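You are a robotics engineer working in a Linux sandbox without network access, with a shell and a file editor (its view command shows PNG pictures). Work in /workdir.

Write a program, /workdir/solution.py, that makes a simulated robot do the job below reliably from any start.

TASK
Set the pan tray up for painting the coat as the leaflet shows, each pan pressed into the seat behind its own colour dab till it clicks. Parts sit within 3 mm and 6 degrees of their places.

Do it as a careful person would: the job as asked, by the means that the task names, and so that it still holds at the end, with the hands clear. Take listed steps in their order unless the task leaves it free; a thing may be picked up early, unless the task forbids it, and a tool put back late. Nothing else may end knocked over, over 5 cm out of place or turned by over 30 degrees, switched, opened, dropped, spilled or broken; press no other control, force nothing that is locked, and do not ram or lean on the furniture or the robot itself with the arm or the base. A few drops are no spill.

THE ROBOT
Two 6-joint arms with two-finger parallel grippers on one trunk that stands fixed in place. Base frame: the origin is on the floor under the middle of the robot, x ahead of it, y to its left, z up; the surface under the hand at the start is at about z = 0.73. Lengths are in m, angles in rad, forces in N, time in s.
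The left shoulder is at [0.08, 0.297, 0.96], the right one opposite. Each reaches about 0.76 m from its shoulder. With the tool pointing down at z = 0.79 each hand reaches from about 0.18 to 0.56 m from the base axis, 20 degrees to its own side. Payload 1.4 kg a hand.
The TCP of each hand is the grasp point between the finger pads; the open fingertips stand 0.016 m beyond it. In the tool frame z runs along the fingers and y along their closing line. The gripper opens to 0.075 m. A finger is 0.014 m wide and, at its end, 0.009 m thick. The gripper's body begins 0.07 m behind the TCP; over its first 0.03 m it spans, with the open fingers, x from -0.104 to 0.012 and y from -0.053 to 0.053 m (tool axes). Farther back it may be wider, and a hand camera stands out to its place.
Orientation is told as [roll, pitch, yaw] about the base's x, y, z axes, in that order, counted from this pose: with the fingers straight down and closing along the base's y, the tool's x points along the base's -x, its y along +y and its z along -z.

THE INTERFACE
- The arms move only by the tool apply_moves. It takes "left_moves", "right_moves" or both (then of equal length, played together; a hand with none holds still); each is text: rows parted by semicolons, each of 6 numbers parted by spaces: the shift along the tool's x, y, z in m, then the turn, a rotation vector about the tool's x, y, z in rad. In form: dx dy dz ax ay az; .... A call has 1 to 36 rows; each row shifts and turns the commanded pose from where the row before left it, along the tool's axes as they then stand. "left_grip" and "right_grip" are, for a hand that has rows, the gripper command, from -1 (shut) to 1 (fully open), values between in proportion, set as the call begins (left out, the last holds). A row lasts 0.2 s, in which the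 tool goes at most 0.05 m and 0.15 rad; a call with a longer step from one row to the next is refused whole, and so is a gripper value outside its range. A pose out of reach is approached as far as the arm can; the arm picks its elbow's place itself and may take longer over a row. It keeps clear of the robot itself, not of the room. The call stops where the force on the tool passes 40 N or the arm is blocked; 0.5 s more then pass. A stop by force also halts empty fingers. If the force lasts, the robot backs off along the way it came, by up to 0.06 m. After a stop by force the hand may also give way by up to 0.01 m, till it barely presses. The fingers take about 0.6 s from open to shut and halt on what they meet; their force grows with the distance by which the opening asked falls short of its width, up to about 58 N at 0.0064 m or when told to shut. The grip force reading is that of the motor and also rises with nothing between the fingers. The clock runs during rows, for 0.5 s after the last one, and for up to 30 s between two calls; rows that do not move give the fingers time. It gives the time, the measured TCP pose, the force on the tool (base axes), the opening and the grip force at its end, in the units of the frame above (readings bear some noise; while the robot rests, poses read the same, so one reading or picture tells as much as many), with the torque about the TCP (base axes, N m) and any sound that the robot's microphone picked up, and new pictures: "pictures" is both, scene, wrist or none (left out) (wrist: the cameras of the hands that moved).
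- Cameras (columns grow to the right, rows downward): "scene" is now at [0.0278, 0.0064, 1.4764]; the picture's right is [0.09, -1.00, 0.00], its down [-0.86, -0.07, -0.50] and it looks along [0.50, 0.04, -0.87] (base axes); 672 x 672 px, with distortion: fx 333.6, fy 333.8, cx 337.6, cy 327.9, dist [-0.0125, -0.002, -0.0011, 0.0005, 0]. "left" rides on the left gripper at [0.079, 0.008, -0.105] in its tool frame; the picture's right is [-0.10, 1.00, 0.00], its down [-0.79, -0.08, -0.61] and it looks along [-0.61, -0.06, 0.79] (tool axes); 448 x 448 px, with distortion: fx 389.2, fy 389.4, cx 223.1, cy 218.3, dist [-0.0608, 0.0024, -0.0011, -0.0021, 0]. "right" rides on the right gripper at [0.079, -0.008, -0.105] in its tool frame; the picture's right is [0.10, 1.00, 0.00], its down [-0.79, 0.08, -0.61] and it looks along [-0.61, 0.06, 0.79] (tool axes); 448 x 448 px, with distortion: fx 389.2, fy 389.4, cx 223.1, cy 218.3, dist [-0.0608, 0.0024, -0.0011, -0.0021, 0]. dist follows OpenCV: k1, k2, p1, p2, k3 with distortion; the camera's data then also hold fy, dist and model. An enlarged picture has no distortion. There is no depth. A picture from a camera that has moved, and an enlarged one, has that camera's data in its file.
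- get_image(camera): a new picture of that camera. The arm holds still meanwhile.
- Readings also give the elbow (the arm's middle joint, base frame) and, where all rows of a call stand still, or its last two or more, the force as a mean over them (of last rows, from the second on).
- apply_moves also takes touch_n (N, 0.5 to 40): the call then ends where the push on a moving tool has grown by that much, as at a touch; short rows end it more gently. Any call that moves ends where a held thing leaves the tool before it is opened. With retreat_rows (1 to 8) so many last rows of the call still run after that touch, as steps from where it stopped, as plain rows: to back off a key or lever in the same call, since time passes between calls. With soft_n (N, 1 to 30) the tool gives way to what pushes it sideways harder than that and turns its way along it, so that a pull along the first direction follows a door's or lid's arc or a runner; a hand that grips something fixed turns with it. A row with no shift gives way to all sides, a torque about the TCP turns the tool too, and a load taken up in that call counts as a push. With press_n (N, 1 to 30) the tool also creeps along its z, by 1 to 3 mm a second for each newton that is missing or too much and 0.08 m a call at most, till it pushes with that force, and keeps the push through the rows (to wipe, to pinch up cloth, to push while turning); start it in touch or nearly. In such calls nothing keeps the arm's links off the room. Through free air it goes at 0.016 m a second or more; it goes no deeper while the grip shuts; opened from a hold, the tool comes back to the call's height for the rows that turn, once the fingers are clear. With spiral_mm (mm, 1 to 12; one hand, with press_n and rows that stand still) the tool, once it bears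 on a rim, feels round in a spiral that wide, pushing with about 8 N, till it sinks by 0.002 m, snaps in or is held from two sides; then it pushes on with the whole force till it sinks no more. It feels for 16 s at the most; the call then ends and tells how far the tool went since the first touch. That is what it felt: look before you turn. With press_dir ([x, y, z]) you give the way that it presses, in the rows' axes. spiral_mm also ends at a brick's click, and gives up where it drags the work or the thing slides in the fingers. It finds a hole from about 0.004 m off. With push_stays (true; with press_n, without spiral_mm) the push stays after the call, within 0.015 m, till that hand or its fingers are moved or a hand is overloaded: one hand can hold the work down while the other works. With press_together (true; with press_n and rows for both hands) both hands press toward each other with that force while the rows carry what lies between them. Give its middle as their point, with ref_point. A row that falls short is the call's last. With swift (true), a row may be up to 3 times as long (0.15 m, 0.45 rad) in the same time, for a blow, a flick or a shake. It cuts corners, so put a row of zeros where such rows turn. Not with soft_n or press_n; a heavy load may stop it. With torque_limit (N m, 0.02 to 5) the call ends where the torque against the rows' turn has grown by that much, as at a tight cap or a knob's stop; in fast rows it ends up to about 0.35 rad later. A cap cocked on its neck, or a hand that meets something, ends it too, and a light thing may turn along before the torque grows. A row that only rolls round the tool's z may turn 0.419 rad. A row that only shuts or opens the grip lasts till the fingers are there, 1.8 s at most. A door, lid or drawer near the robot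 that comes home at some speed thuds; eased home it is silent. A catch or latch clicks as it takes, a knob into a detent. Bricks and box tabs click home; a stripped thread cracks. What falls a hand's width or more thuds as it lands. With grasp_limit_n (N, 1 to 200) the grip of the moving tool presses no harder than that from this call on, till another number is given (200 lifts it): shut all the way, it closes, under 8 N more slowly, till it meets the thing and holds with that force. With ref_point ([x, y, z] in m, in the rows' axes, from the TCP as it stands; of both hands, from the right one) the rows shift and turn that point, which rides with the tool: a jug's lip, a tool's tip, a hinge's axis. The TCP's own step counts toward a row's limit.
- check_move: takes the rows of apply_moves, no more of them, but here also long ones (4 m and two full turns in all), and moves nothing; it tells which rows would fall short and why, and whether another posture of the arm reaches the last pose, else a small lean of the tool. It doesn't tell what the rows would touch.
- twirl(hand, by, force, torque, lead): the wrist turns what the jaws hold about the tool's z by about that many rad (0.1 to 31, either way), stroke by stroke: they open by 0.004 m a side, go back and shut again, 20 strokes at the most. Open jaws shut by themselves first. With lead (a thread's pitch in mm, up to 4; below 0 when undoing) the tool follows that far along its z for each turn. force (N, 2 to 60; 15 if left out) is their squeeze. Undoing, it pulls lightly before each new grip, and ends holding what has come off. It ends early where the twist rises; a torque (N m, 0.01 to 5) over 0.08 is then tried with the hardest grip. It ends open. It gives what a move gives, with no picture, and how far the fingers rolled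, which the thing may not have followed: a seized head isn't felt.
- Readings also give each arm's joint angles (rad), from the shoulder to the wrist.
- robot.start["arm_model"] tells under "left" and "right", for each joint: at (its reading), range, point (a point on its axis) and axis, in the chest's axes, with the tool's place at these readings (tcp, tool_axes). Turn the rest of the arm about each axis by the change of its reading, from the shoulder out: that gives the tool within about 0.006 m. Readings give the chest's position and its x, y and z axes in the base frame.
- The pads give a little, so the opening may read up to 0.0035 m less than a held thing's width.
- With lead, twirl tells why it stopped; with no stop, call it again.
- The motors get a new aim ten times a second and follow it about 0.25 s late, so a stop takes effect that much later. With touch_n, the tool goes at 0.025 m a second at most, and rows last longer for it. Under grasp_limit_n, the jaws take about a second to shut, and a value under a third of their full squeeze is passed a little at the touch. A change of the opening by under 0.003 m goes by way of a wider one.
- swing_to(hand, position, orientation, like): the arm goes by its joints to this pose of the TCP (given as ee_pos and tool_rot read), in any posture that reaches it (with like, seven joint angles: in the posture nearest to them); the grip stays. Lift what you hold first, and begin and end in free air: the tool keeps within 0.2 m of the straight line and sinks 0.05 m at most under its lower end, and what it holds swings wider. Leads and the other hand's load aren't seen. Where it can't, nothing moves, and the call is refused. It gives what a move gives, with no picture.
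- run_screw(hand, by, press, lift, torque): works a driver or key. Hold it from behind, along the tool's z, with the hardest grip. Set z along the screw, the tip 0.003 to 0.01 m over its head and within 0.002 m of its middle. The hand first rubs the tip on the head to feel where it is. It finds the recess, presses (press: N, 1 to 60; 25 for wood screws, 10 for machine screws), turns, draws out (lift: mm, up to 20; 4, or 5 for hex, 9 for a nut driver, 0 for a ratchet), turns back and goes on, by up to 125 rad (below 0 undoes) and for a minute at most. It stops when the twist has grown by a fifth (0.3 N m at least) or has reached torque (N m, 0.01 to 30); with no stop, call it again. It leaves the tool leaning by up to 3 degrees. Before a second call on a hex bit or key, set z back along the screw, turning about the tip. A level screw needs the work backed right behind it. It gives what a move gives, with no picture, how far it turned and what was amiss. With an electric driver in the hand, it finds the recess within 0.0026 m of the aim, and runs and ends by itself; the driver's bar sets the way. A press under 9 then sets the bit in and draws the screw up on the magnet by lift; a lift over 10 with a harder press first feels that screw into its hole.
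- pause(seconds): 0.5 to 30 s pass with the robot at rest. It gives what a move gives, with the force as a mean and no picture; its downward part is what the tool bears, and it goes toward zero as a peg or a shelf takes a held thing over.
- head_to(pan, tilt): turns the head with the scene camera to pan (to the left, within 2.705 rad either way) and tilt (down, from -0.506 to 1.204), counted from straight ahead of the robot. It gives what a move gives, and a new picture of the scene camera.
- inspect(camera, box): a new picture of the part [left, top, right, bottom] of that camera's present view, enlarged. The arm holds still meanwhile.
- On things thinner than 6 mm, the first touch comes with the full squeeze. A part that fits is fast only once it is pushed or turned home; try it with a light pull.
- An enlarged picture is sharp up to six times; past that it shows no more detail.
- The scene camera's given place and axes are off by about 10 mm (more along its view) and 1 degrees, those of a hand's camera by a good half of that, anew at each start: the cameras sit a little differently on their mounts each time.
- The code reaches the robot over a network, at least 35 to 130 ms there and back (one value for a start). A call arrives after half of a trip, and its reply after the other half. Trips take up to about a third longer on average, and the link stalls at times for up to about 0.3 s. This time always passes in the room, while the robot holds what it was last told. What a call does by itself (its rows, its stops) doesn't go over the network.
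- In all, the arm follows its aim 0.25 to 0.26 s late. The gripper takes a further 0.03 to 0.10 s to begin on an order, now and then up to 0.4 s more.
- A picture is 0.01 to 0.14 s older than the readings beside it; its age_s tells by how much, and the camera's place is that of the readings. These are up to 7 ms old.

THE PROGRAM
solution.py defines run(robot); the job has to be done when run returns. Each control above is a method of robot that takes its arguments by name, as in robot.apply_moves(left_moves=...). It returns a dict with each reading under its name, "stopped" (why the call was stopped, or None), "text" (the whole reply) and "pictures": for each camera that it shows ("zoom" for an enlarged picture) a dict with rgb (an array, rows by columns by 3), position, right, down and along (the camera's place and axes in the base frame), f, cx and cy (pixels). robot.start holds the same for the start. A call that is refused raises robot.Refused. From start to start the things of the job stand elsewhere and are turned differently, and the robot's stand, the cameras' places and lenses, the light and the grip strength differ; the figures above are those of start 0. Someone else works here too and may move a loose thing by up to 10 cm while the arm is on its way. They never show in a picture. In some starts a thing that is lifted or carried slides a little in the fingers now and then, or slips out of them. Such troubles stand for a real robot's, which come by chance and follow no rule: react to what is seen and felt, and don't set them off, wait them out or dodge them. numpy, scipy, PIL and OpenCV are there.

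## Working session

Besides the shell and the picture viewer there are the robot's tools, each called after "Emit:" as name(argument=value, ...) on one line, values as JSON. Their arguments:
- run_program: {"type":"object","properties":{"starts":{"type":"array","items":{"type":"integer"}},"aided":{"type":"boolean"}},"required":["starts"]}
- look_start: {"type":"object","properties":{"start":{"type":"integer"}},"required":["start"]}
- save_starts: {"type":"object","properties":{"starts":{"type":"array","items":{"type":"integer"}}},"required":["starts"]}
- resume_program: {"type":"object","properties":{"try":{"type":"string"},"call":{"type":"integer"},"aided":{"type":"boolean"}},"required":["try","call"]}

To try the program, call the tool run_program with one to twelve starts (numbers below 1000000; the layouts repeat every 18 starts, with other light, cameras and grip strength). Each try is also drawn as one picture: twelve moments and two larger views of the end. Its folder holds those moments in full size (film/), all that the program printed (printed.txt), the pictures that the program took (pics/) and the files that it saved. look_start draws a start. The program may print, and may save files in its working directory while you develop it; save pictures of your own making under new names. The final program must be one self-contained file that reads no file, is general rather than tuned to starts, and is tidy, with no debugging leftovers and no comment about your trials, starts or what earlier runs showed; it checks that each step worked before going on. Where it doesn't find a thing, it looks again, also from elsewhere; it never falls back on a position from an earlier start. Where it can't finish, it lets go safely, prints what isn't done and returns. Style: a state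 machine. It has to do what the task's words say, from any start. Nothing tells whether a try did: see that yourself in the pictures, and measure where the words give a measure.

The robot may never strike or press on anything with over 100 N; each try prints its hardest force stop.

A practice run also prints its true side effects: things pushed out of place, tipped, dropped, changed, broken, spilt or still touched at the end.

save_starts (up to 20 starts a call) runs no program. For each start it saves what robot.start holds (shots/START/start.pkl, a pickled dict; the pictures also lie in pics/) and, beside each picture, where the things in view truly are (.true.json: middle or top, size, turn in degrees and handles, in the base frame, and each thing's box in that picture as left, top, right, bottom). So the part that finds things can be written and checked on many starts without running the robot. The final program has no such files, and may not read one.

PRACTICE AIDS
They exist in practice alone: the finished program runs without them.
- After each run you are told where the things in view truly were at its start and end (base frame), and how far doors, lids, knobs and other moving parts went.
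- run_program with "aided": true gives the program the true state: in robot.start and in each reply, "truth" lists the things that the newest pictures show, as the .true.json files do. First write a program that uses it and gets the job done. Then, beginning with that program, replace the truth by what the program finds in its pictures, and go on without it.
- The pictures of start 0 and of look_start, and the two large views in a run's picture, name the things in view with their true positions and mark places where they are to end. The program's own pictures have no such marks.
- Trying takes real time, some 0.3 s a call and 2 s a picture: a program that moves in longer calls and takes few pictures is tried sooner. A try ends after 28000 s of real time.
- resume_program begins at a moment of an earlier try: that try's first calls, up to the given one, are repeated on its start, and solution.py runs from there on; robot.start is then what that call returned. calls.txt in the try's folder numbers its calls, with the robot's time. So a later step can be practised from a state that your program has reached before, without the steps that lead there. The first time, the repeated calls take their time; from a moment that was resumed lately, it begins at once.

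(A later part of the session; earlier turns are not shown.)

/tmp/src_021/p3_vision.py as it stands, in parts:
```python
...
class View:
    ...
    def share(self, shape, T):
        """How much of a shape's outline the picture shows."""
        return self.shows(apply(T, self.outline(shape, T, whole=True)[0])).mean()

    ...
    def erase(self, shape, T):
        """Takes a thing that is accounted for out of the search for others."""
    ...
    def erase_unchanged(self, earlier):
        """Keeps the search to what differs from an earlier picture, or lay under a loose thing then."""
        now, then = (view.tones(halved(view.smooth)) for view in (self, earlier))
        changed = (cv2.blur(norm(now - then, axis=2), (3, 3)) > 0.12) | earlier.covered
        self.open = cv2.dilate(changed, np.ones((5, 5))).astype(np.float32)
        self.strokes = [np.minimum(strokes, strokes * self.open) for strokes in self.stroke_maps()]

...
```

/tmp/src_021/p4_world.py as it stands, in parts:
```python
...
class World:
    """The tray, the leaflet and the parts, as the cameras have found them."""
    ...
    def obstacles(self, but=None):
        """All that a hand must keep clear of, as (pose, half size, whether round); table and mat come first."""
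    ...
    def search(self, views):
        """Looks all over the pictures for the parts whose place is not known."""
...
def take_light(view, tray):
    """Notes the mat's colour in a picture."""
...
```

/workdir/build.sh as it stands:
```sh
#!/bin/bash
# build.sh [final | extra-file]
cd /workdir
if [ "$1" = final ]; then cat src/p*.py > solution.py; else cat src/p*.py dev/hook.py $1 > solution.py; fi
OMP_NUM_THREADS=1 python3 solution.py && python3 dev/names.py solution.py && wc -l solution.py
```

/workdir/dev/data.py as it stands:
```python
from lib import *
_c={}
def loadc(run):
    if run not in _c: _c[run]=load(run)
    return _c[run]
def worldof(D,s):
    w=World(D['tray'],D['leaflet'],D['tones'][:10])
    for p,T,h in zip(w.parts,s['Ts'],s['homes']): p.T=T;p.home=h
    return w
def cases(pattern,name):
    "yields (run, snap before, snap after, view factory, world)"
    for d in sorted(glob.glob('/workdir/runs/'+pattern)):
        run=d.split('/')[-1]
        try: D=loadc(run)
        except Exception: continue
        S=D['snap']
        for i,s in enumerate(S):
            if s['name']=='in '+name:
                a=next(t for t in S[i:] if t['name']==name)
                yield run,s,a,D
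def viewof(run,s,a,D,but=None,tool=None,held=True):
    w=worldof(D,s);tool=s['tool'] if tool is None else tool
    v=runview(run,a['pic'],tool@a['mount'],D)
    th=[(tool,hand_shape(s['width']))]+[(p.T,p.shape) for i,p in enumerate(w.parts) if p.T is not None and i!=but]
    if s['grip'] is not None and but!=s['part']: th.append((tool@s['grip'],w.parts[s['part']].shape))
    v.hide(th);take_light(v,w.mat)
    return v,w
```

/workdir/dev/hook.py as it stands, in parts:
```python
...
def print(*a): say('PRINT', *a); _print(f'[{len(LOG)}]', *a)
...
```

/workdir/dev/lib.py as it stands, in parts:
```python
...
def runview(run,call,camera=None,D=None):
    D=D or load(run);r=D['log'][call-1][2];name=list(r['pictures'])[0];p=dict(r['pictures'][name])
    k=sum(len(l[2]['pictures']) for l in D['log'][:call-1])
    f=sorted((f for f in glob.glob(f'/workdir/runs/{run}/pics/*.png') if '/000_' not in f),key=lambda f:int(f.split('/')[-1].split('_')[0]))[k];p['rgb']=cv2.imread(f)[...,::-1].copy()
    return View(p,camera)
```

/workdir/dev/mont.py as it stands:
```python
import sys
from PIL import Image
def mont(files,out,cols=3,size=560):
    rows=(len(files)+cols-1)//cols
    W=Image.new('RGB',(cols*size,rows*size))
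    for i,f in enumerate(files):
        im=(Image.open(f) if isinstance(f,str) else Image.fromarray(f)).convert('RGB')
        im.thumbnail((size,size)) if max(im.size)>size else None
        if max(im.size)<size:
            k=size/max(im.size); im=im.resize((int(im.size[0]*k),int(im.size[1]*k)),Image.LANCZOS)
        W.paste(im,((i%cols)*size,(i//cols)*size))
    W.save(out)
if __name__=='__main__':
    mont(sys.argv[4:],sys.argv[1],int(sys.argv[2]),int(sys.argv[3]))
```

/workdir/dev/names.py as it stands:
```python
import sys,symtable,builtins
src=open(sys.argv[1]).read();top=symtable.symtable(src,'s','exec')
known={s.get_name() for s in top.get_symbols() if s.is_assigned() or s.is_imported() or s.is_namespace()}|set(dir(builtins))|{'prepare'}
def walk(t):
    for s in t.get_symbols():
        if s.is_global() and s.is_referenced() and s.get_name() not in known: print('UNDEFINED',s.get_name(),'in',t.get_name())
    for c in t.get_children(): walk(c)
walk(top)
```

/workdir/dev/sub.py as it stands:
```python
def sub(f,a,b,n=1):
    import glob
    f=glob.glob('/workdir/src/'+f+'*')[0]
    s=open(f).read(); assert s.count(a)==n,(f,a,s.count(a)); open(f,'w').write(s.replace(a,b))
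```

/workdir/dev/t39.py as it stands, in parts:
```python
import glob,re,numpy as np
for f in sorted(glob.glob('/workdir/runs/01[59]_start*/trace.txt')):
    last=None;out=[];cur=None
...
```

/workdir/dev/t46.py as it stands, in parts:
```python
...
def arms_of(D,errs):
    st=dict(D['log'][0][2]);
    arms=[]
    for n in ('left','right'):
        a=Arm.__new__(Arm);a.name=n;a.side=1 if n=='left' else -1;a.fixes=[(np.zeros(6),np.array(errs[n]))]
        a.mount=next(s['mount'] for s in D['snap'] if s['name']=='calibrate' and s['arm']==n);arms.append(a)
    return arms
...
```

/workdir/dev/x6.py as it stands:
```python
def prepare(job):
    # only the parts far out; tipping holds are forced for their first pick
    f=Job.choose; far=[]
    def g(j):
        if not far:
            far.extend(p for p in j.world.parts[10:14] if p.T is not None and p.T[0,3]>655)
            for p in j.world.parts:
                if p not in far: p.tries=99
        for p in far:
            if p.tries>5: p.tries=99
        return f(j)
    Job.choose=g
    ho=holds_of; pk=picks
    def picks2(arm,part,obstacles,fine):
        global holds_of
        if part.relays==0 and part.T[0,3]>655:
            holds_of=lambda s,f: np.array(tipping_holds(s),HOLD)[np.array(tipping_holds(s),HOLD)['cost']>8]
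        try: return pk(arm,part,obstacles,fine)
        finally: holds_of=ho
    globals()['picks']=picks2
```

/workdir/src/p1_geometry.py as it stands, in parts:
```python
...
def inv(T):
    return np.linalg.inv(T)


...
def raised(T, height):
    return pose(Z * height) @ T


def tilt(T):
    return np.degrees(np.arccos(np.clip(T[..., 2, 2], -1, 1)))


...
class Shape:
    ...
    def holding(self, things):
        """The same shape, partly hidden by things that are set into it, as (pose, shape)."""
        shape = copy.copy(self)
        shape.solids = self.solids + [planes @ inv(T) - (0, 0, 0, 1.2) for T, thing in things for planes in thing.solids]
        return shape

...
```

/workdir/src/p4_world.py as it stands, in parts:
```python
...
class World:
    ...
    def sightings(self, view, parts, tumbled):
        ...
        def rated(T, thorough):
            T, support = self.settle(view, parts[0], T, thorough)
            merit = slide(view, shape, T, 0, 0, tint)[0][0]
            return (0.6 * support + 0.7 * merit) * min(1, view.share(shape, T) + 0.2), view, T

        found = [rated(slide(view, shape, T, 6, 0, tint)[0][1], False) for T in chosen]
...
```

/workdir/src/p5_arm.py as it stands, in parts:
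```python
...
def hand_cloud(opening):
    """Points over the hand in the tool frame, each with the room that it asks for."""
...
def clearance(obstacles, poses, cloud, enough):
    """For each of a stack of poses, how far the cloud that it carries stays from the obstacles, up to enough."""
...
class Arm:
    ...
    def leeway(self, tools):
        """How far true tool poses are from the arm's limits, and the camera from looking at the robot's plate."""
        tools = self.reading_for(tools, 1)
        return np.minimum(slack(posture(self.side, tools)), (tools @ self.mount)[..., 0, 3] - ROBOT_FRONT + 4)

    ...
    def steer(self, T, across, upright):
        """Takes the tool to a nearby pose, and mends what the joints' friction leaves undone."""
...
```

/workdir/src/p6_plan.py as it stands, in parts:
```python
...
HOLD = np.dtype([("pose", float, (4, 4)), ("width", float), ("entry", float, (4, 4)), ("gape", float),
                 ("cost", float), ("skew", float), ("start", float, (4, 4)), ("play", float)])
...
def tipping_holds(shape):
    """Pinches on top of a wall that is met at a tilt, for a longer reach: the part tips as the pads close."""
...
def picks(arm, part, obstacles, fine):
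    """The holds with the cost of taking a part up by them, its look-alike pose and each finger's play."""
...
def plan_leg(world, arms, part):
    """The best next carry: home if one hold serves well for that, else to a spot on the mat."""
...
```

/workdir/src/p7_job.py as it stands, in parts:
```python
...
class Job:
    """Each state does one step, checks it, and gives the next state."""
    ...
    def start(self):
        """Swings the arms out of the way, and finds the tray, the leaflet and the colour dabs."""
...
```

```bash
cd /workdir/dev; python3 - <<'EOF'
from sub import sub
sub('p6','''DISH: (24, 4.5, (-15, 0, 15)), ''','')
sub('p6','''range(15, 56, 10), (12, 9, 7))''','''range(15, 56, 5), (15, 12, 9))''')
sub('p6','''30 / depth + tip / 6''','''45 / depth + tip / 6''')
sub('p7','''        arm.steer(leg.start @ leg.entry, min(1.5, leg.play / 3), 0.9)
''','''        if abs(leg.entry[2, 1]) > 0.1:      # the upper finger must get over the wall first
            arm.steer(raised(leg.start @ leg.entry, 9), 2, 3)
        arm.steer(leg.start @ leg.entry, min(1.5, leg.play / 3), 0.9)
''')
sub('p7','''        if self.grip is not None and arm.width > leg.width - 5:
''','''        if self.holding():
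''')
sub('p7','''        if arm.width < self.leg.width - 5:
''','''        if not self.holding():
''')
sub('p7','''arm.opening == 0 and arm.width > 3:''','''arm.opening == 0 and arm.width > 1:''')
sub('p7','''    def doubted(self):''','''    def holding(self):
        return self.grip is not None and self.arm.width > max(self.leg.width - 5, 1)

    def doubted(self):''')
EOF
cd ..; ./build.sh; cd dev; cat > t53.py <<'EOF'
from t46 import *
D=loadc('022_start5');s=[s for s in D['snap'] if s['name']=='survey'][1];w=worldof(D,s)
arms=arms_of(D,dict(left=[15,-25,-1,0,0,0],right=[-7.6,-26.5,-.7,-.7,-4.4,-.5]))
p=w.parts[10];print(p.T[:3,3],inv(w.leaflet)@p.T[:,3],[q.T[:3,3] for q in w.parts[11:14]])
arm=arms[1];ob=w.obstacles(but=p)
h=np.array(tipping_holds(p.shape),HOLD);tools=((p.T@np.array(p.shape.same))[:,None]@h['entry']).reshape(-1,4,4)
room=arm.leeway(tools);k=np.argsort(-room)[:24]
for j in k:
    T=tools[j];g=h[j%len(h)]['gape']
    print(room[j].round(1),'lean',(180-tilt(T)).round(),'gape',g,'cam',(T@arm.mount)[:3,3].round(),[(i,clearance([o],T[None],hand_cloud(g+7),7)[0].round(1)) for i,o in enumerate(ob) if clearance([o],T[None],hand_cloud(g+7),7)[0]<2])
print(picks(arm,p,ob,True)['cost'][:5]);leg=plan_leg(w,arms,p);print(leg and (leg.cost,leg.end[:3,3]))
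EOF
python3 t53.py
```

```text
1926 solution.py
[ 789.58 -269.48  744.96] [  -8.28 -290.6    14.15    1.  ] [array([ 377.78, -108.29,  752.  ]), array([ 599.55, -139.29,  746.86]), array([ 689.86, -314.46,  746.68])]
-85.2 lean 124.0 gape 16.5 cam [ 700. -380.  664.] [(0, np.float64(-67.3)), (1, np.float64(-59.3)), (2, np.float64(-28.6)), (33, np.float64(-7.9))]
-85.5 lean 124.0 gape 16.5 cam [ 705. -163.  654.] [(0, np.float64(-67.3)), (1, np.float64(-59.3)), (2, np.float64(-23.3)), (33, np.float64(-0.9))]
-85.6 lean 124.0 gape 14.5 cam [ 699. -380.  662.] [(0, np.float64(-65.0)), (1, np.float64(-58.6)), (2, np.float64(-28.7)), (33, np.float64(-6.3))]
-85.9 lean 124.0 gape 14.5 cam [ 704. -163.  652.] [(0, np.float64(-65.0)), (1, np.float64(-57.0)), (2, np.float64(-23.8)), (33, np.float64(0.0))]
-85.9 lean 124.0 gape 11.5 cam [ 698. -380.  659.] [(0, np.float64(-62.7)), (1, np.float64(-56.3)), (2, np.float64(-28.6)), (33, np.float64(-4.0))]
-86.3 lean 124.0 gape 11.5 cam [ 703. -163.  650.] [(0, np.float64(-62.7)), (1, np.float64(-58.7)), (2, np.float64(-24.2)), (33, np.float64(1.3))]
-88.0 lean 124.0 gape 16.5 cam [ 680. -189.  654.] [(0, np.float64(-67.3)), (1, np.float64(-50.4)), (33, np.float64(-4.6))]
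-88.3 lean 124.0 gape 14.5 cam [ 679. -189.  652.] [(0, np.float64(-65.0)), (1, np.float64(-48.1)), (33, np.float64(-4.1))]
-88.6 lean 124.0 gape 11.5 cam [ 678. -189.  650.] [(0, np.float64(-62.6)), (1, np.float64(-46.3)), (33, np.float64(-4.7))]
-90.6 lean 124.0 gape 16.5 cam [ 732. -399.  664.] [(0, np.float64(-67.3)), (1, np.float64(-57.1)), (33, np.float64(-11.3))]
-91.0 lean 124.0 gape 14.5 cam [ 731. -400.  662.] [(0, np.float64(-65.0)), (1, np.float64(-58.6)), (33, np.float64(-10.0))]
-91.5 lean 124.0 gape 11.5 cam [ 730. -400.  659.] [(0, np.float64(-62.6)), (1, np.float64(-57.9)), (33, np.float64(-8.7))]
-95.6 lean 124.0 gape 16.5 cam [ 675. -353.  664.] [(0, np.float64(-67.4)), (1, np.float64(-59.4)), (2, np.float64(-35.2)), (33, np.float64(-1.0))]
-96.0 lean 124.0 gape 14.5 cam [ 673. -353.  662.] [(0, np.float64(-65.0)), (1, np.float64(-58.6)), (2, np.float64(-36.3)), (33, np.float64(1.4))]
-96.2 lean 125.0 gape 16.5 cam [ 697. -382.  674.] [(0, np.float64(-66.1)), (1, np.float64(-55.3)), (2, np.float64(-24.5)), (33, np.float64(-5.4))]
-96.3 lean 124.0 gape 11.5 cam [ 672. -353.  659.] [(0, np.float64(-62.7)), (1, np.float64(-56.3)), (2, np.float64(-37.2))]
-96.6 lean 125.0 gape 14.5 cam [ 696. -382.  672.] [(0, np.float64(-63.7)), (1, np.float64(-57.7)), (2, np.float64(-24.0)), (33, np.float64(-3.4))]
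-97.0 lean 125.0 gape 16.5 cam [ 703. -160.  665.] [(0, np.float64(-66.2)), (1, np.float64(-55.4)), (2, np.float64(-22.9))]
-97.0 lean 125.0 gape 11.5 cam [ 695. -382.  669.] [(0, np.float64(-61.3)), (1, np.float64(-58.0)), (2, np.float64(-23.2)), (33, np.float64(-1.1))]
-97.5 lean 125.0 gape 14.5 cam [ 702. -160.  662.] [(0, np.float64(-63.9)), (1, np.float64(-57.7)), (2, np.float64(-22.9))]
-97.7 lean 124.0 gape 16.5 cam [ 693. -382.  689.] [(0, np.float64(-70.9)), (1, np.float64(-54.6)), (2, np.float64(-19.8)), (33, np.float64(-4.4))]
-98.0 lean 125.0 gape 11.5 cam [ 701. -159.  660.] [(0, np.float64(-61.5)), (1, np.float64(-57.9)), (2, np.float64(-22.7))]
-98.2 lean 124.0 gape 14.5 cam [ 692. -382.  687.] [(0, np.float64(-68.6)), (1, np.float64(-56.0)), (2, np.float64(-19.1)), (33, np.float64(-2.9))]
-98.2 lean 125.0 gape 16.5 cam [ 678. -186.  665.] [(0, np.float64(-66.3)), (1, np.float64(-58.3)), (33, np.float64(-1.9))]
[inf inf inf inf inf]
None
```

```bash
cd /workdir; grep -H "PRINT" runs/0{12,13,14,15,16,17,18,19,20}_*/trace.txt | grep -v "Not done" | sed 's/runs\///; s/\/trace.txt//; s/t[0-9.]*\] PRINT//' | cut -c1-170
```

```text
013_start0:[36  pan 1 of the back row: the hand's camera does not make out the tray
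014_start0:[154  front dipper: the hand's camera does not make out the tray
014_start0:[186  front dipper: the hand's camera does not make out the tray
014_start0:[283  mixing dish: it does not sit where it was put
014_start0:[365  brush rest: it does not sit where it was put
014_start0:[413  brush rest: it does not sit where it was put
014_start0:[509  brush rest: it does not go into its seat
014_start0:[537  brush rest: the fingers did not close on it
014_start0:[545  brush rest: no hand can get hold of it
014_start0:[589  blue brush: it does not sit where it was put
014_start0:[636  blue brush: it does not sit where it was put
014_start0:[656  blue brush: the hand's camera does not make out the tray
014_start0:[693  blue brush: the hand's camera does not make out the tray
014_start0:[727  blue brush: the hand's camera does not make out the tray
014_start0:[759  blue brush: the hand's camera does not make out the tray
014_start0:[795  blue brush: the hand's camera does not make out the tray
014_start0:[830  blue brush: the hand's camera does not make out the tray
014_start12:[7  Looking: the hand's camera does not make out the tray
014_start12:[17  Looking: the hand's camera does not make out the tray
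014_start12:[27  Looking: the hand's camera does not make out the tray
014_start12:[37  Looking: the hand's camera does not make out the tray
014_start12:[47  Looking: the hand's camera does not make out the tray
014_start12:[57  Looking: the hand's camera does not make out the tray
014_start12:[67  Looking: the hand's camera does not make out the tray
014_start12:[77  Looking: the hand's camera does not make out the tray
014_start12:[87  Looking: the hand's camera does not make out the tray
014_start12:[97  Looking: the hand's camera does not make out the tray
014_start12:[107  Looking: the hand's camera does not make out the tray
014_start12:[117  Looking: the hand's camera does not make out the tray
014_start12:[127  Looking: the hand's camera does not make out the tray
014_start12:[137  Looking: the hand's camera does not make out the tray
014_start12:[147  Looking: the hand's camera does not make out the tray
014_start12:[157  Looking: the hand's camera does not make out the tray
014_start2:[10  Looking: the hand's camera does not make out the tray
014_start2:[193  front dipper: it is not where it was
014_start2:[206  front dipper: it is not where it was
014_start2:[250  front dipper: it does not sit where it was put
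014_start2:[258  front dipper: it is not where it was
014_start2:[270  front dipper: it is not where it was
014_start2:[280  front dipper: it is not where it was
014_start2:[290  front dipper: it is not where it was
014_start2:[301  front dipper: it is not where it was
014_start2:[348  brush rest: no hand can get hold of it
014_start2:[355  brush rest: no hand can get hold of it
014_start2:[402  blue brush: it does not sit where it was put
014_start2:[414  blue brush: it is not where it was
014_start2:[435  blue brush: the hand's camera does not make out the tray
014_start2:[469  blue brush: the hand's camera does not make out the tray
014_start2:[498  blue brush: the left hand does not get to its aim
014_start2:[515  blue brush: the left hand does not get to its aim
014_start2:[532  blue brush: the left hand does not get to its aim
014_start2:[549  blue brush: the left hand does not get to its aim
014_start6:[55  pan 2 of the back row: it is not where it was
014_start6:[261  front dipper: it does not sit where it was put
014_start6:[267  front dipper: no hand can get hold of it
014_start6:[273  front dipper: no hand can get hold of it
014_start6:[380  mixing dish: it does not go into its seat
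014_start6:[506  brush rest: it does not sit where it was put
014_start6:[601  brush rest: it does not go into its seat
014_start6:[623  brush rest: it is not where it was
014_start6:[676  brush rest: it does not sit where it was put
014_start6:[778  blue brush: it does not sit where it was put
014_start6:[822  blue brush: it does not sit where it was put
014_start6:[839  blue brush: the hand's camera does not make out the tray
014_start6:[905  blue brush: it does not sit where it was put
014_start6:[956  blue brush: it does not sit where it was put
014_start6:[962  brush rest: no hand can get hold of it
014_start6:[1023  blue brush: it does not sit where it was put
014_start6:[1082  blue brush: it does not sit where it was put
014_start6:[1133  blue brush: it does not sit where it was put
015_start0:[280  pan 3 of the back row: it does not go into its seat
015_start0:[747  pan 2 of the front row: it does not go into its seat
015_start0:[1037  pan 4 of the front row: it does not go into its seat
015_start0:[1117  back dipper: it seems to have been moved
015_start0:[1140  back dipper: the hand's camera does not make out the tray
015_start0:[1174  back dipper: the hand's camera does not make out the tray
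015_start0:[1211  back dipper: the hand's camera does not make out the tray
015_start0:[1245  back dipper: the hand's camera does not make out the tray
015_start0:[1281  back dipper: the hand's camera does not make out the tray
015_start0:[1316  back dipper: the hand's camera does not make out the tray
015_start0:[1352  back dipper: the hand's camera does not make out the tray
015_start0:[1386  back dipper: the hand's camera does not make out the tray
015_start0:[1440  back dipper: the hand's camera does not make out the tray
015_start0:[1534  front dipper: it does not sit in its seat
015_start0:[1563  front dipper: it does not sit in its seat
015_start0:[1594  front dipper: it does not sit in its seat
015_start0:[1758  yellow brush: it does not sit in its seat
015_start16:[310  pan 5 of the back row: it does not go into its seat
015_start16:[645  pan 3 of the front row: it does not go into its seat
015_start6:[445  pan 2 of the front row: it does not go into its seat
015_start6:[668  pan 4 of the front row: it does not go into its seat
015_start6:[672  pan 4 of the front row: the left hand does not get to its aim
015_start6:[676  pan 4 of the front row: the left hand does not get to its aim
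015_start6:[680  pan 4 of the front row: the left hand does not get to its aim
015_start6:[684  pan 4 of the front row: the left hand does not get to its aim
015_start6:[688  pan 4 of the front row: the left hand does not get to its aim
015_start6:[710  pan 4 of the front row: the left hand does not get to its aim
015_start6:[833  pan 4 of the front row: the left hand does not get to its aim
015_start6:[837  pan 4 of the front row: the left hand does not get to its aim
015_start6:[842  pan 4 of the front row: the left hand does not get to its aim
015_start6:[847  pan 4 of the front row: the left hand does not get to its aim
015_start6:[851  pan 4 of the front row: the left hand does not get to its aim
015_start6:[855  pan 4 of the front row: the left hand does not get to its aim
015_start6:[859  pan 4 of the front row: the left hand does not get to its aim
015_start6:[864  pan 4 of the front row: the left hand does not get to its aim
015_start6:[868  pan 4 of the front row: the left hand does not get to its aim
015_start6:[872  pan 4 of the front row: the left hand does not get to its aim
015_start6:[877  pan 4 of the front row: the left hand does not get to its aim
015_start6:[882  pan 4 of the front row: the left hand does not get to its aim
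015_start6:[887  pan 4 of the front row: the left hand does not get to its aim
015_start6:[892  pan 4 of the front row: the left hand does not get to its aim
015_start6:[897  pan 4 of the front row: the left hand does not get to its aim
015_start6:[902  pan 4 of the front row: the left hand does not get to its aim
015_start6:[907  pan 4 of the front row: the left hand does not get to its aim
015_start6:[911  pan 4 of the front row: the left hand does not get to its aim
015_start6:[915  pan 4 of the front row: the left hand does not get to its aim
015_start6:[920  pan 4 of the front row: the left hand does not get to its aim
015_start6:[924  pan 4 of the front row: the left hand does not get to its aim
015_start6:[929  pan 4 of the front row: the left hand does not get to its aim
015_start6:[934  pan 4 of the front row: the left hand does not get to its aim
015_start8:[66  pan 2 of the back row: the left hand does not get to its aim
015_start8:[470  pan 3 of the front row: it does not go into its seat
015_start8:[838  yellow brush: it does not sit in its seat
019_start1:[675  yellow brush: it does not sit in its seat
019_start1:[714  yellow brush: it does not sit in its seat
019_start12:[44  pan 2 of the back row: it is not where it was
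019_start12:[52  pan 2 of the back row: it is not where it was
019_start12:[66  pan 2 of the back row: no hand can get hold of it
019_start12:[68  pan 2 of the back row: no hand can get hold of it
019_start12:[269  back dipper: the left arm has no free way
019_start12:[269  back dipper: the left arm has no free way
019_start12:[269  back dipper: the left arm has no free way
019_start12:[269  back dipper: the left arm has no free way
019_start12:[269  back dipper: the left arm has no free way
019_start12:[269  back dipper: the left arm has no free way
019_start12:[269  back dipper: the left arm has no free way
019_start12:[269  back dipper: the left arm has no free way
019_start12:[269  back dipper: the left arm has no free way
019_start12:[269  back dipper: the left arm has no free way
019_start12:[269  back dipper: the left arm has no free way
019_start12:[269  back dipper: the left arm has no free way
019_start12:[269  back dipper: the left arm has no free way
019_start12:[269  back dipper: the left arm has no free way
019_start12:[269  back dipper: the left arm has no free way
019_start12:[269  back dipper: the left arm has no free way
019_start12:[269  back dipper: the left arm has no free way
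019_start12:[269  back dipper: the left arm has no free way
019_start12:[269  back dipper: the left arm has no free way
019_start12:[269  back dipper: the left arm has no free way
019_start12:[269  back dipper: the left arm has no free way
019_start12:[269  back dipper: the left arm has no free way
019_start12:[269  back dipper: the left arm has no free way
019_start12:[269  back dipper: the left arm has no free way
019_start12:[269  back dipper: the left arm has no free way
019_start12:[269  back dipper: the left arm has no free way
019_start12:[269  back dipper: the left arm has no free way
019_start12:[269  back dipper: the left arm has no free way
019_start12:[269  back dipper: the left arm has no free way
019_start12:[269  back dipper: the left arm has no free way
019_start3:[15  pan 1 of the back row: it is not where it was
019_start3:[638  blue brush: it does not sit in its seat
019_start4:[44  pan 2 of the back row: it sits badly in the fingers
019_start4:[672  blue brush: it does not sit in its seat
019_start4:[738  yellow brush: it does not sit in its seat
019_start5:[447  back dipper: the right hand does not get to its aim
019_start5:[453  back dipper: no hand can get hold of it
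019_start5:[455  back dipper: no hand can get hold of it
019_start5:[476  front dipper: the fingers did not close on it
019_start5:[490  front dipper: the left hand does not get to its aim
019_start5:[504  front dipper: the right hand does not get to its aim
019_start5:[581  brush rest: the right hand does not get to its aim
019_start5:[593  brush rest: the right hand does not get to its aim
019_start5:[601  brush rest: the right hand does not get to its aim
019_start5:[609  brush rest: the right hand does not get to its aim
019_start5:[618  brush rest: the right hand does not get to its aim
019_start5:[625  brush rest: the right hand does not get to its aim
019_start5:[633  brush rest: the right hand does not get to its aim
019_start5:[641  brush rest: the right hand does not get to its aim
019_start5:[679  blue brush: it does not sit in its seat
019_start5:[755  yellow brush: it does not sit in its seat
019_start5:[861  audit trouble pan 4 of the back row the left hand does not get to its aim
019_start7:[419  front dipper: it does not go into its seat
020_start12:[537  brush rest: it does not go into its seat
020_start12:[598  blue brush: the fingers did not close on it
020_start12:[609  blue brush: the fingers did not close on it
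020_start12:[624  blue brush: the fingers did not close on it
020_start12:[649  blue brush: the right arm was stopped: stopped in row 2 (right hand): the held thing left the tool; the commanded pose is now the measured one
020_start13:[509  front dipper: it does not go into its seat
020_start13:[663  front dipper: it does not go into its seat
020_start13:[952  brush rest: it does not go into its seat
020_start13:[1063  blue brush: it does not sit in its seat
020_start14:[632  yellow brush: it does not sit in its seat
020_start15:[474  mixing dish: it does not sit in its seat
020_start17:[222  pan 4 of the back row: it does not click, and is to be set in anew
020_start5:[317  back dipper: no hand can get hold of it
020_start5:[321  back dipper: no hand can get hold of it
020_start5:[323  back dipper: no hand can get hold of it
020_start5:[325  back dipper: no hand can get hold of it
020_start5:[377  mixing dish: the right hand does not get to its aim
020_start5:[397  mixing dish: the right hand does not get to its aim
020_start5:[571  blue brush: it does not sit in its seat
020_start6:[167  pan 5 of the back row: it is not where it wasgrep: runs/012_*/trace.txt: No such file or directory
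```

```bash
cd /workdir; ls runs/022_start5/*survey*; python3 - <<'EOF'
import cv2
a=cv2.imread('/workdir/runs/022_start5/ov_0058_survey1.jpg');print(a.shape)
h,w=a.shape[:2]
b=a[int(h*.2):int(h*.5),int(w*.35):int(w*.7)]
cv2.imwrite('/tmp/m.jpg',cv2.resize(b,None,fx=2,fy=2,interpolation=cv2.INTER_CUBIC))
EOF
```

```text
runs/022_start5/ov_0016_survey0.jpg
runs/022_start5/ov_0016_survey1.jpg
runs/022_start5/ov_0058_survey0.jpg
runs/022_start5/ov_0058_survey1.jpg
runs/022_start5/ov_0060_survey0.jpg
runs/022_start5/ov_0060_survey1.jpg
runs/022_start5/ov_0062_survey0.jpg
runs/022_start5/ov_0062_survey1.jpg
runs/022_start5/ov_0093_survey0.jpg
runs/022_start5/ov_0093_survey1.jpg
runs/022_start5/ov_0126_survey0.jpg
runs/022_start5/ov_0126_survey1.jpg
(1344, 1344, 3)
```

View /tmp/m.jpg

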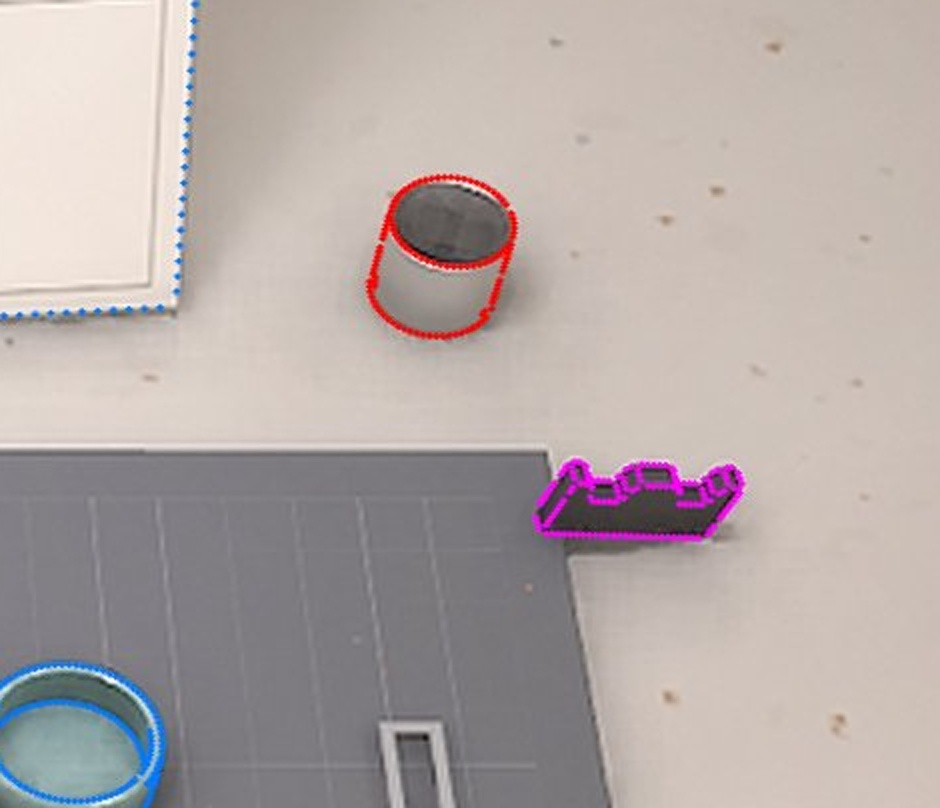

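```bash
cd /workdir/dev; python3 - <<'EOF'
from sub import sub
sub('p4','''            return (0.6 * support + 0.7 * merit) * min(1, view.share(shape, T) + 0.2), view, T
''','''            unlikely = 0.1 * round(tilt(T) / 90)
            return (0.6 * support + 0.7 * merit) * min(1, view.share(shape, T) + 0.2) - unlikely, view, T
''')
EOF
cd ..; ./build.sh; cd dev; cat t43.py; cat lib.py | head -60
```

```text
1927 solution.py
from data import *
def zoom(run,call,D):
    v=runview(run,call,None,D);v.camera=D['mend']@v.told;take_light(v,D['tray']);return v
def warped(a,b,D):
    K=lambda v:np.array([[v.focal[0],0,v.centre[0]],[0,v.focal[1],v.centre[1]],[0,0,1]])
    H=K(b)@b.camera[:3,:3].T@a.camera[:3,:3]@inv(K(a))
    c=copy.copy(b);c.rgb=cv2.warpPerspective(a.rgb,H,tuple(b.size),flags=cv2.INTER_CUBIC,borderMode=cv2.BORDER_REPLICATE)
    c.smooth=cv2.GaussianBlur(c.rgb.astype(np.float32),(0,0),0.6);c.strokes=None;c.covered=b.covered*0;c.grey=a.grey
    return c
ims=[]
for run,call,lost in (('019_start5',514,[10,11,13]),('019_start5',587,[10,11,13]),('019_start12',61,[1])):
    D=loadc(run);S=D['snap']
    s0=next(s for s in S if s['name']=='start');s=next(s for s in S if s['name']=='survey' and s['call']==call)
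    w0=worldof(D,s0);w=worldof(D,s)
    vs=[zoom(run,call-k,D) for k in (1,0)];bs=[warped(zoom(run,5-k,D),v,D) for k,v in zip((1,0),vs)]
    for b in bs:
        for p in w0.parts: b.erase(p.shape,p.T)
    for i in lost: print('  was',i,None if w.parts[i].T is None else w.parts[i].T[:3,3]);w.parts[i].T=None;w.parts[i].tries=1;w.parts[i].home=False
    t=time.time()
    for v,b in zip(vs,bs): v.erase_unchanged(b)
    w.search(vs)
    for i in lost: T=w.parts[i].T;print(run,i,None if T is None else (T[:3,3],round(float(tilt(T)))),round(time.time()-t))
    v=vs[1 if lost[0]>9 else 0];im=draw(v,[(w.parts[i].shape,w.parts[i].T) for i in lost if w.parts[i].T is not None])
    im=np.uint8(im*(0.6+0.4*cv2.resize(v.open,im.shape[1::-1]))[...,None]);ims.append(im)
mont(ims,'/tmp/m.jpg',3,660)
import glob,pickle,json,sys,time
for _f in sorted(glob.glob('/workdir/src/p[0-9]*.py')): exec(compile(open(_f).read(),_f,'exec'))
sys.path.insert(0,'/workdir/dev')
from mont import mont
np.set_printoptions(suppress=True,linewidth=200,precision=2)
def load(run): return pickle.load(open(glob.glob(f'/workdir/runs/{run}/log.pkl')[0],'rb'))
def draw(view,items,k=2,gamma=0.7,crop=None):
    im=cv2.resize(np.uint8(255*(view.rgb/255.)**gamma),None,fx=k,fy=k,interpolation=cv2.INTER_CUBIC)
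    cols=[(255,0,0),(0,200,0),(0,120,255),(255,0,255),(255,160,0)]
    for j,(shape,T) in enumerate(items):
        for u,w in view.outline(shape,T)[1]:
            cv2.circle(im,(int(((u+.5)*k-.5)*16),int(((w+.5)*k-.5)*16)),18,cols[j%5],-1,cv2.LINE_AA,4)
    if crop is not None:
        u,w=(np.array(crop[:2])*k).astype(int);r=int(crop[2]*k)
        im=cv2.copyMakeBorder(im,r,r,r,r,0)[max(w,0):max(w,0)+2*r,max(u,0):max(u,0)+2*r]
    return im
def ortho(view,T,ext,res=0.1,grid=5,gamma=0.6):
    "picture rectified onto the plane z=0 of pose T"
    A,B=np.meshgrid(np.arange(ext[0],ext[1],res),np.arange(ext[2],ext[3],res))
    im=view.sample(view.project(apply(T,np.stack([A,B,0*A],-1).reshape(-1,3))).reshape(*A.shape,2),view.rgb)
    im=np.uint8(255*(im/255.)**gamma).copy();o=im.copy()
    for x in np.arange(np.ceil(ext[0]/grid)*grid,ext[1],grid): cv2.line(o,(int(round((x-ext[0])/res)),0),(int(round((x-ext[0])/res)),9999),(255,0,0) if x==0 else (0,200,255),1)
    for x in np.arange(np.ceil(ext[2]/grid)*grid,ext[3],grid): cv2.line(o,(0,int(round((x-ext[2])/res))),(9999,int(round((x-ext[2])/res))),(255,0,0) if x==0 else (0,200,255),1)
    return cv2.addWeighted(im,.55,o,.45,0)
def stack(ims,out):
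    w=max(i.shape[1] for i in ims)
    cv2.imwrite(out,np.vstack([cv2.copyMakeBorder(i,0,4,0,w-i.shape[1],0) for i in ims])[...,::-1])
def runview(run,call,camera=None,D=None):
    D=D or load(run);r=D['log'][call-1][2];name=list(r['pictures'])[0];p=dict(r['pictures'][name])
    k=sum(len(l[2]['pictures']) for l in D['log'][:call-1])
    f=sorted((f for f in glob.glob(f'/workdir/runs/{run}/pics/*.png') if '/000_' not in f),key=lambda f:int(f.split('/')[-1].split('_')[0]))[k];p['rgb']=cv2.imread(f)[...,::-1].copy()
    return View(p,camera)
```

```bash
cd /workdir/dev; cat > t54.py <<'EOF'
from data import *
def zoom(run,call,D):
    v=runview(run,call,None,D);v.camera=D['mend']@v.told;take_light(v,D['tray']);return v
for run,call,lost in (('022_start5',58,[10]),('020_start13',533,[11])):
    D=loadc(run);S=D['snap']
    s0=next(s for s in S if s['name']=='start');s=next(s for s in S if s['name']=='survey' and s['call']==call)
    w0=worldof(D,s0);w=worldof(D,s)
    vs=[zoom(run,call-k,D) for k in (1,0)];bs=[zoom(run,5-k,D) for k in (1,0)]
    for b in bs:
        for p in w0.parts: b.erase(p.shape,p.T)
    for i in lost: print('  was',i,None if w.parts[i].T is None else (w.parts[i].T[:3,3],tilt(w.parts[i].T)));w.parts[i].T=None;w.parts[i].tries=1;w.parts[i].home=False
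    for v,b in zip(vs,bs): v.erase_unchanged(b)
    so=World.sightings
    def sg(self,*a):
        r=so(self,*a);print([(round(q,2),T[:2,3].round().tolist(),round(float(tilt(T)))) for q,_,T in sorted(r,key=lambda x:-x[0])[:3]]);return r
    World.sightings=sg
    w.search(vs);World.sightings=so
    for i in lost: T=w.parts[i].T;print(run,i,None if T is None else (T[:3,3],round(float(tilt(T)))))
    if run=='022_start5':
        from t46 import arms_of
        arms=arms_of(D,dict(left=[15,-25,-1,0,0,0],right=[-7.6,-26.5,-.7,-.7,-4.4,-.5]))
        leg=plan_leg(w,arms,w.parts[10]);print(leg and (leg.cost,leg.end[:3,3],180-tilt(leg.start@leg.entry),leg.play,leg.opening,leg.arm.leeway(leg.start@leg.entry)))
EOF
OMP_NUM_THREADS=1 python3 t54.py
```

```text
  was 10 (array([ 789.58, -269.48,  744.96]), np.float64(179.91723128575177))
[(np.float64(0.53), [369.0, -107.0], 13), (np.float64(0.52), [373.0, -107.0], 20), (np.float64(0.49), [367.0, -105.0], 0)]
[(np.float64(0.4), [585.0, 297.0], 90), (np.float64(0.38), [365.0, -107.0], 90), (np.float64(0.38), [366.0, -107.0], 87)]
[(np.float64(0.94), [788.0, -269.0], 0), (np.float64(0.92), [789.0, -269.0], 0), (np.float64(0.92), [789.0, -269.0], 0)]
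[(np.float64(0.76), [790.0, -269.0], 180), (np.float64(0.75), [790.0, -269.0], 180), (np.float64(0.75), [790.0, -269.0], 180)]
022_start5 10 (array([ 788.46, -268.97,  744.97]), 0)
(np.float64(45.44509686493317), array([428.69, -61.61, 753.  ]), np.float64(56.21425836908689), np.float64(7.0), np.float64(25.5), np.float64(15.607946531135383))
  was 11 (array([259.55, -11.85, 756.85]), np.float64(89.72586822045211))
[(np.float64(0.81), [231.0, -9.0], 0), (np.float64(0.8), [231.0, -9.0], 0), (np.float64(0.7), [233.0, -9.0], 0)]
[(np.float64(0.52), [232.0, -9.0], 180), (np.float64(0.44), [235.0, -11.0], 90), (np.float64(0.43), [238.0, 396.0], 90)]
[(np.float64(0.79), [231.0, -9.0], 0), (np.float64(0.79), [231.0, -9.0], 0), (np.float64(0.6), [235.0, -9.0], 0)]
[(np.float64(0.56), [232.0, -9.0], 180), (np.float64(0.56), [232.0, -9.0], 180), (np.float64(0.54), [260.0, -12.0], 90)]
020_start13 11 (array([231.04,  -8.87, 752.98]), 0)
```

```bash
cd /workdir; sed -i 's/if part.relays==0 and part.T\[0,3\]>655:/if part.relays==0 and part.T[0,3]>655 and part.shape in WALLS:/' dev/x6.py; sed -i 's/p.T\[0,3\]>655)/p.T[0,3]>700)/; s/part.T\[0,3\]>655/part.T[0,3]>700/' dev/x6.py; cat >> dev/x6.py <<'EOF'
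    fin=Job.finish
    def fin2(j):
        for p in j.world.parts:
            if p not in far: p.home=True
        return fin(j)
    Job.finish=fin2
EOF
./build.sh dev/x6.py
```

```text
1953 solution.py
```

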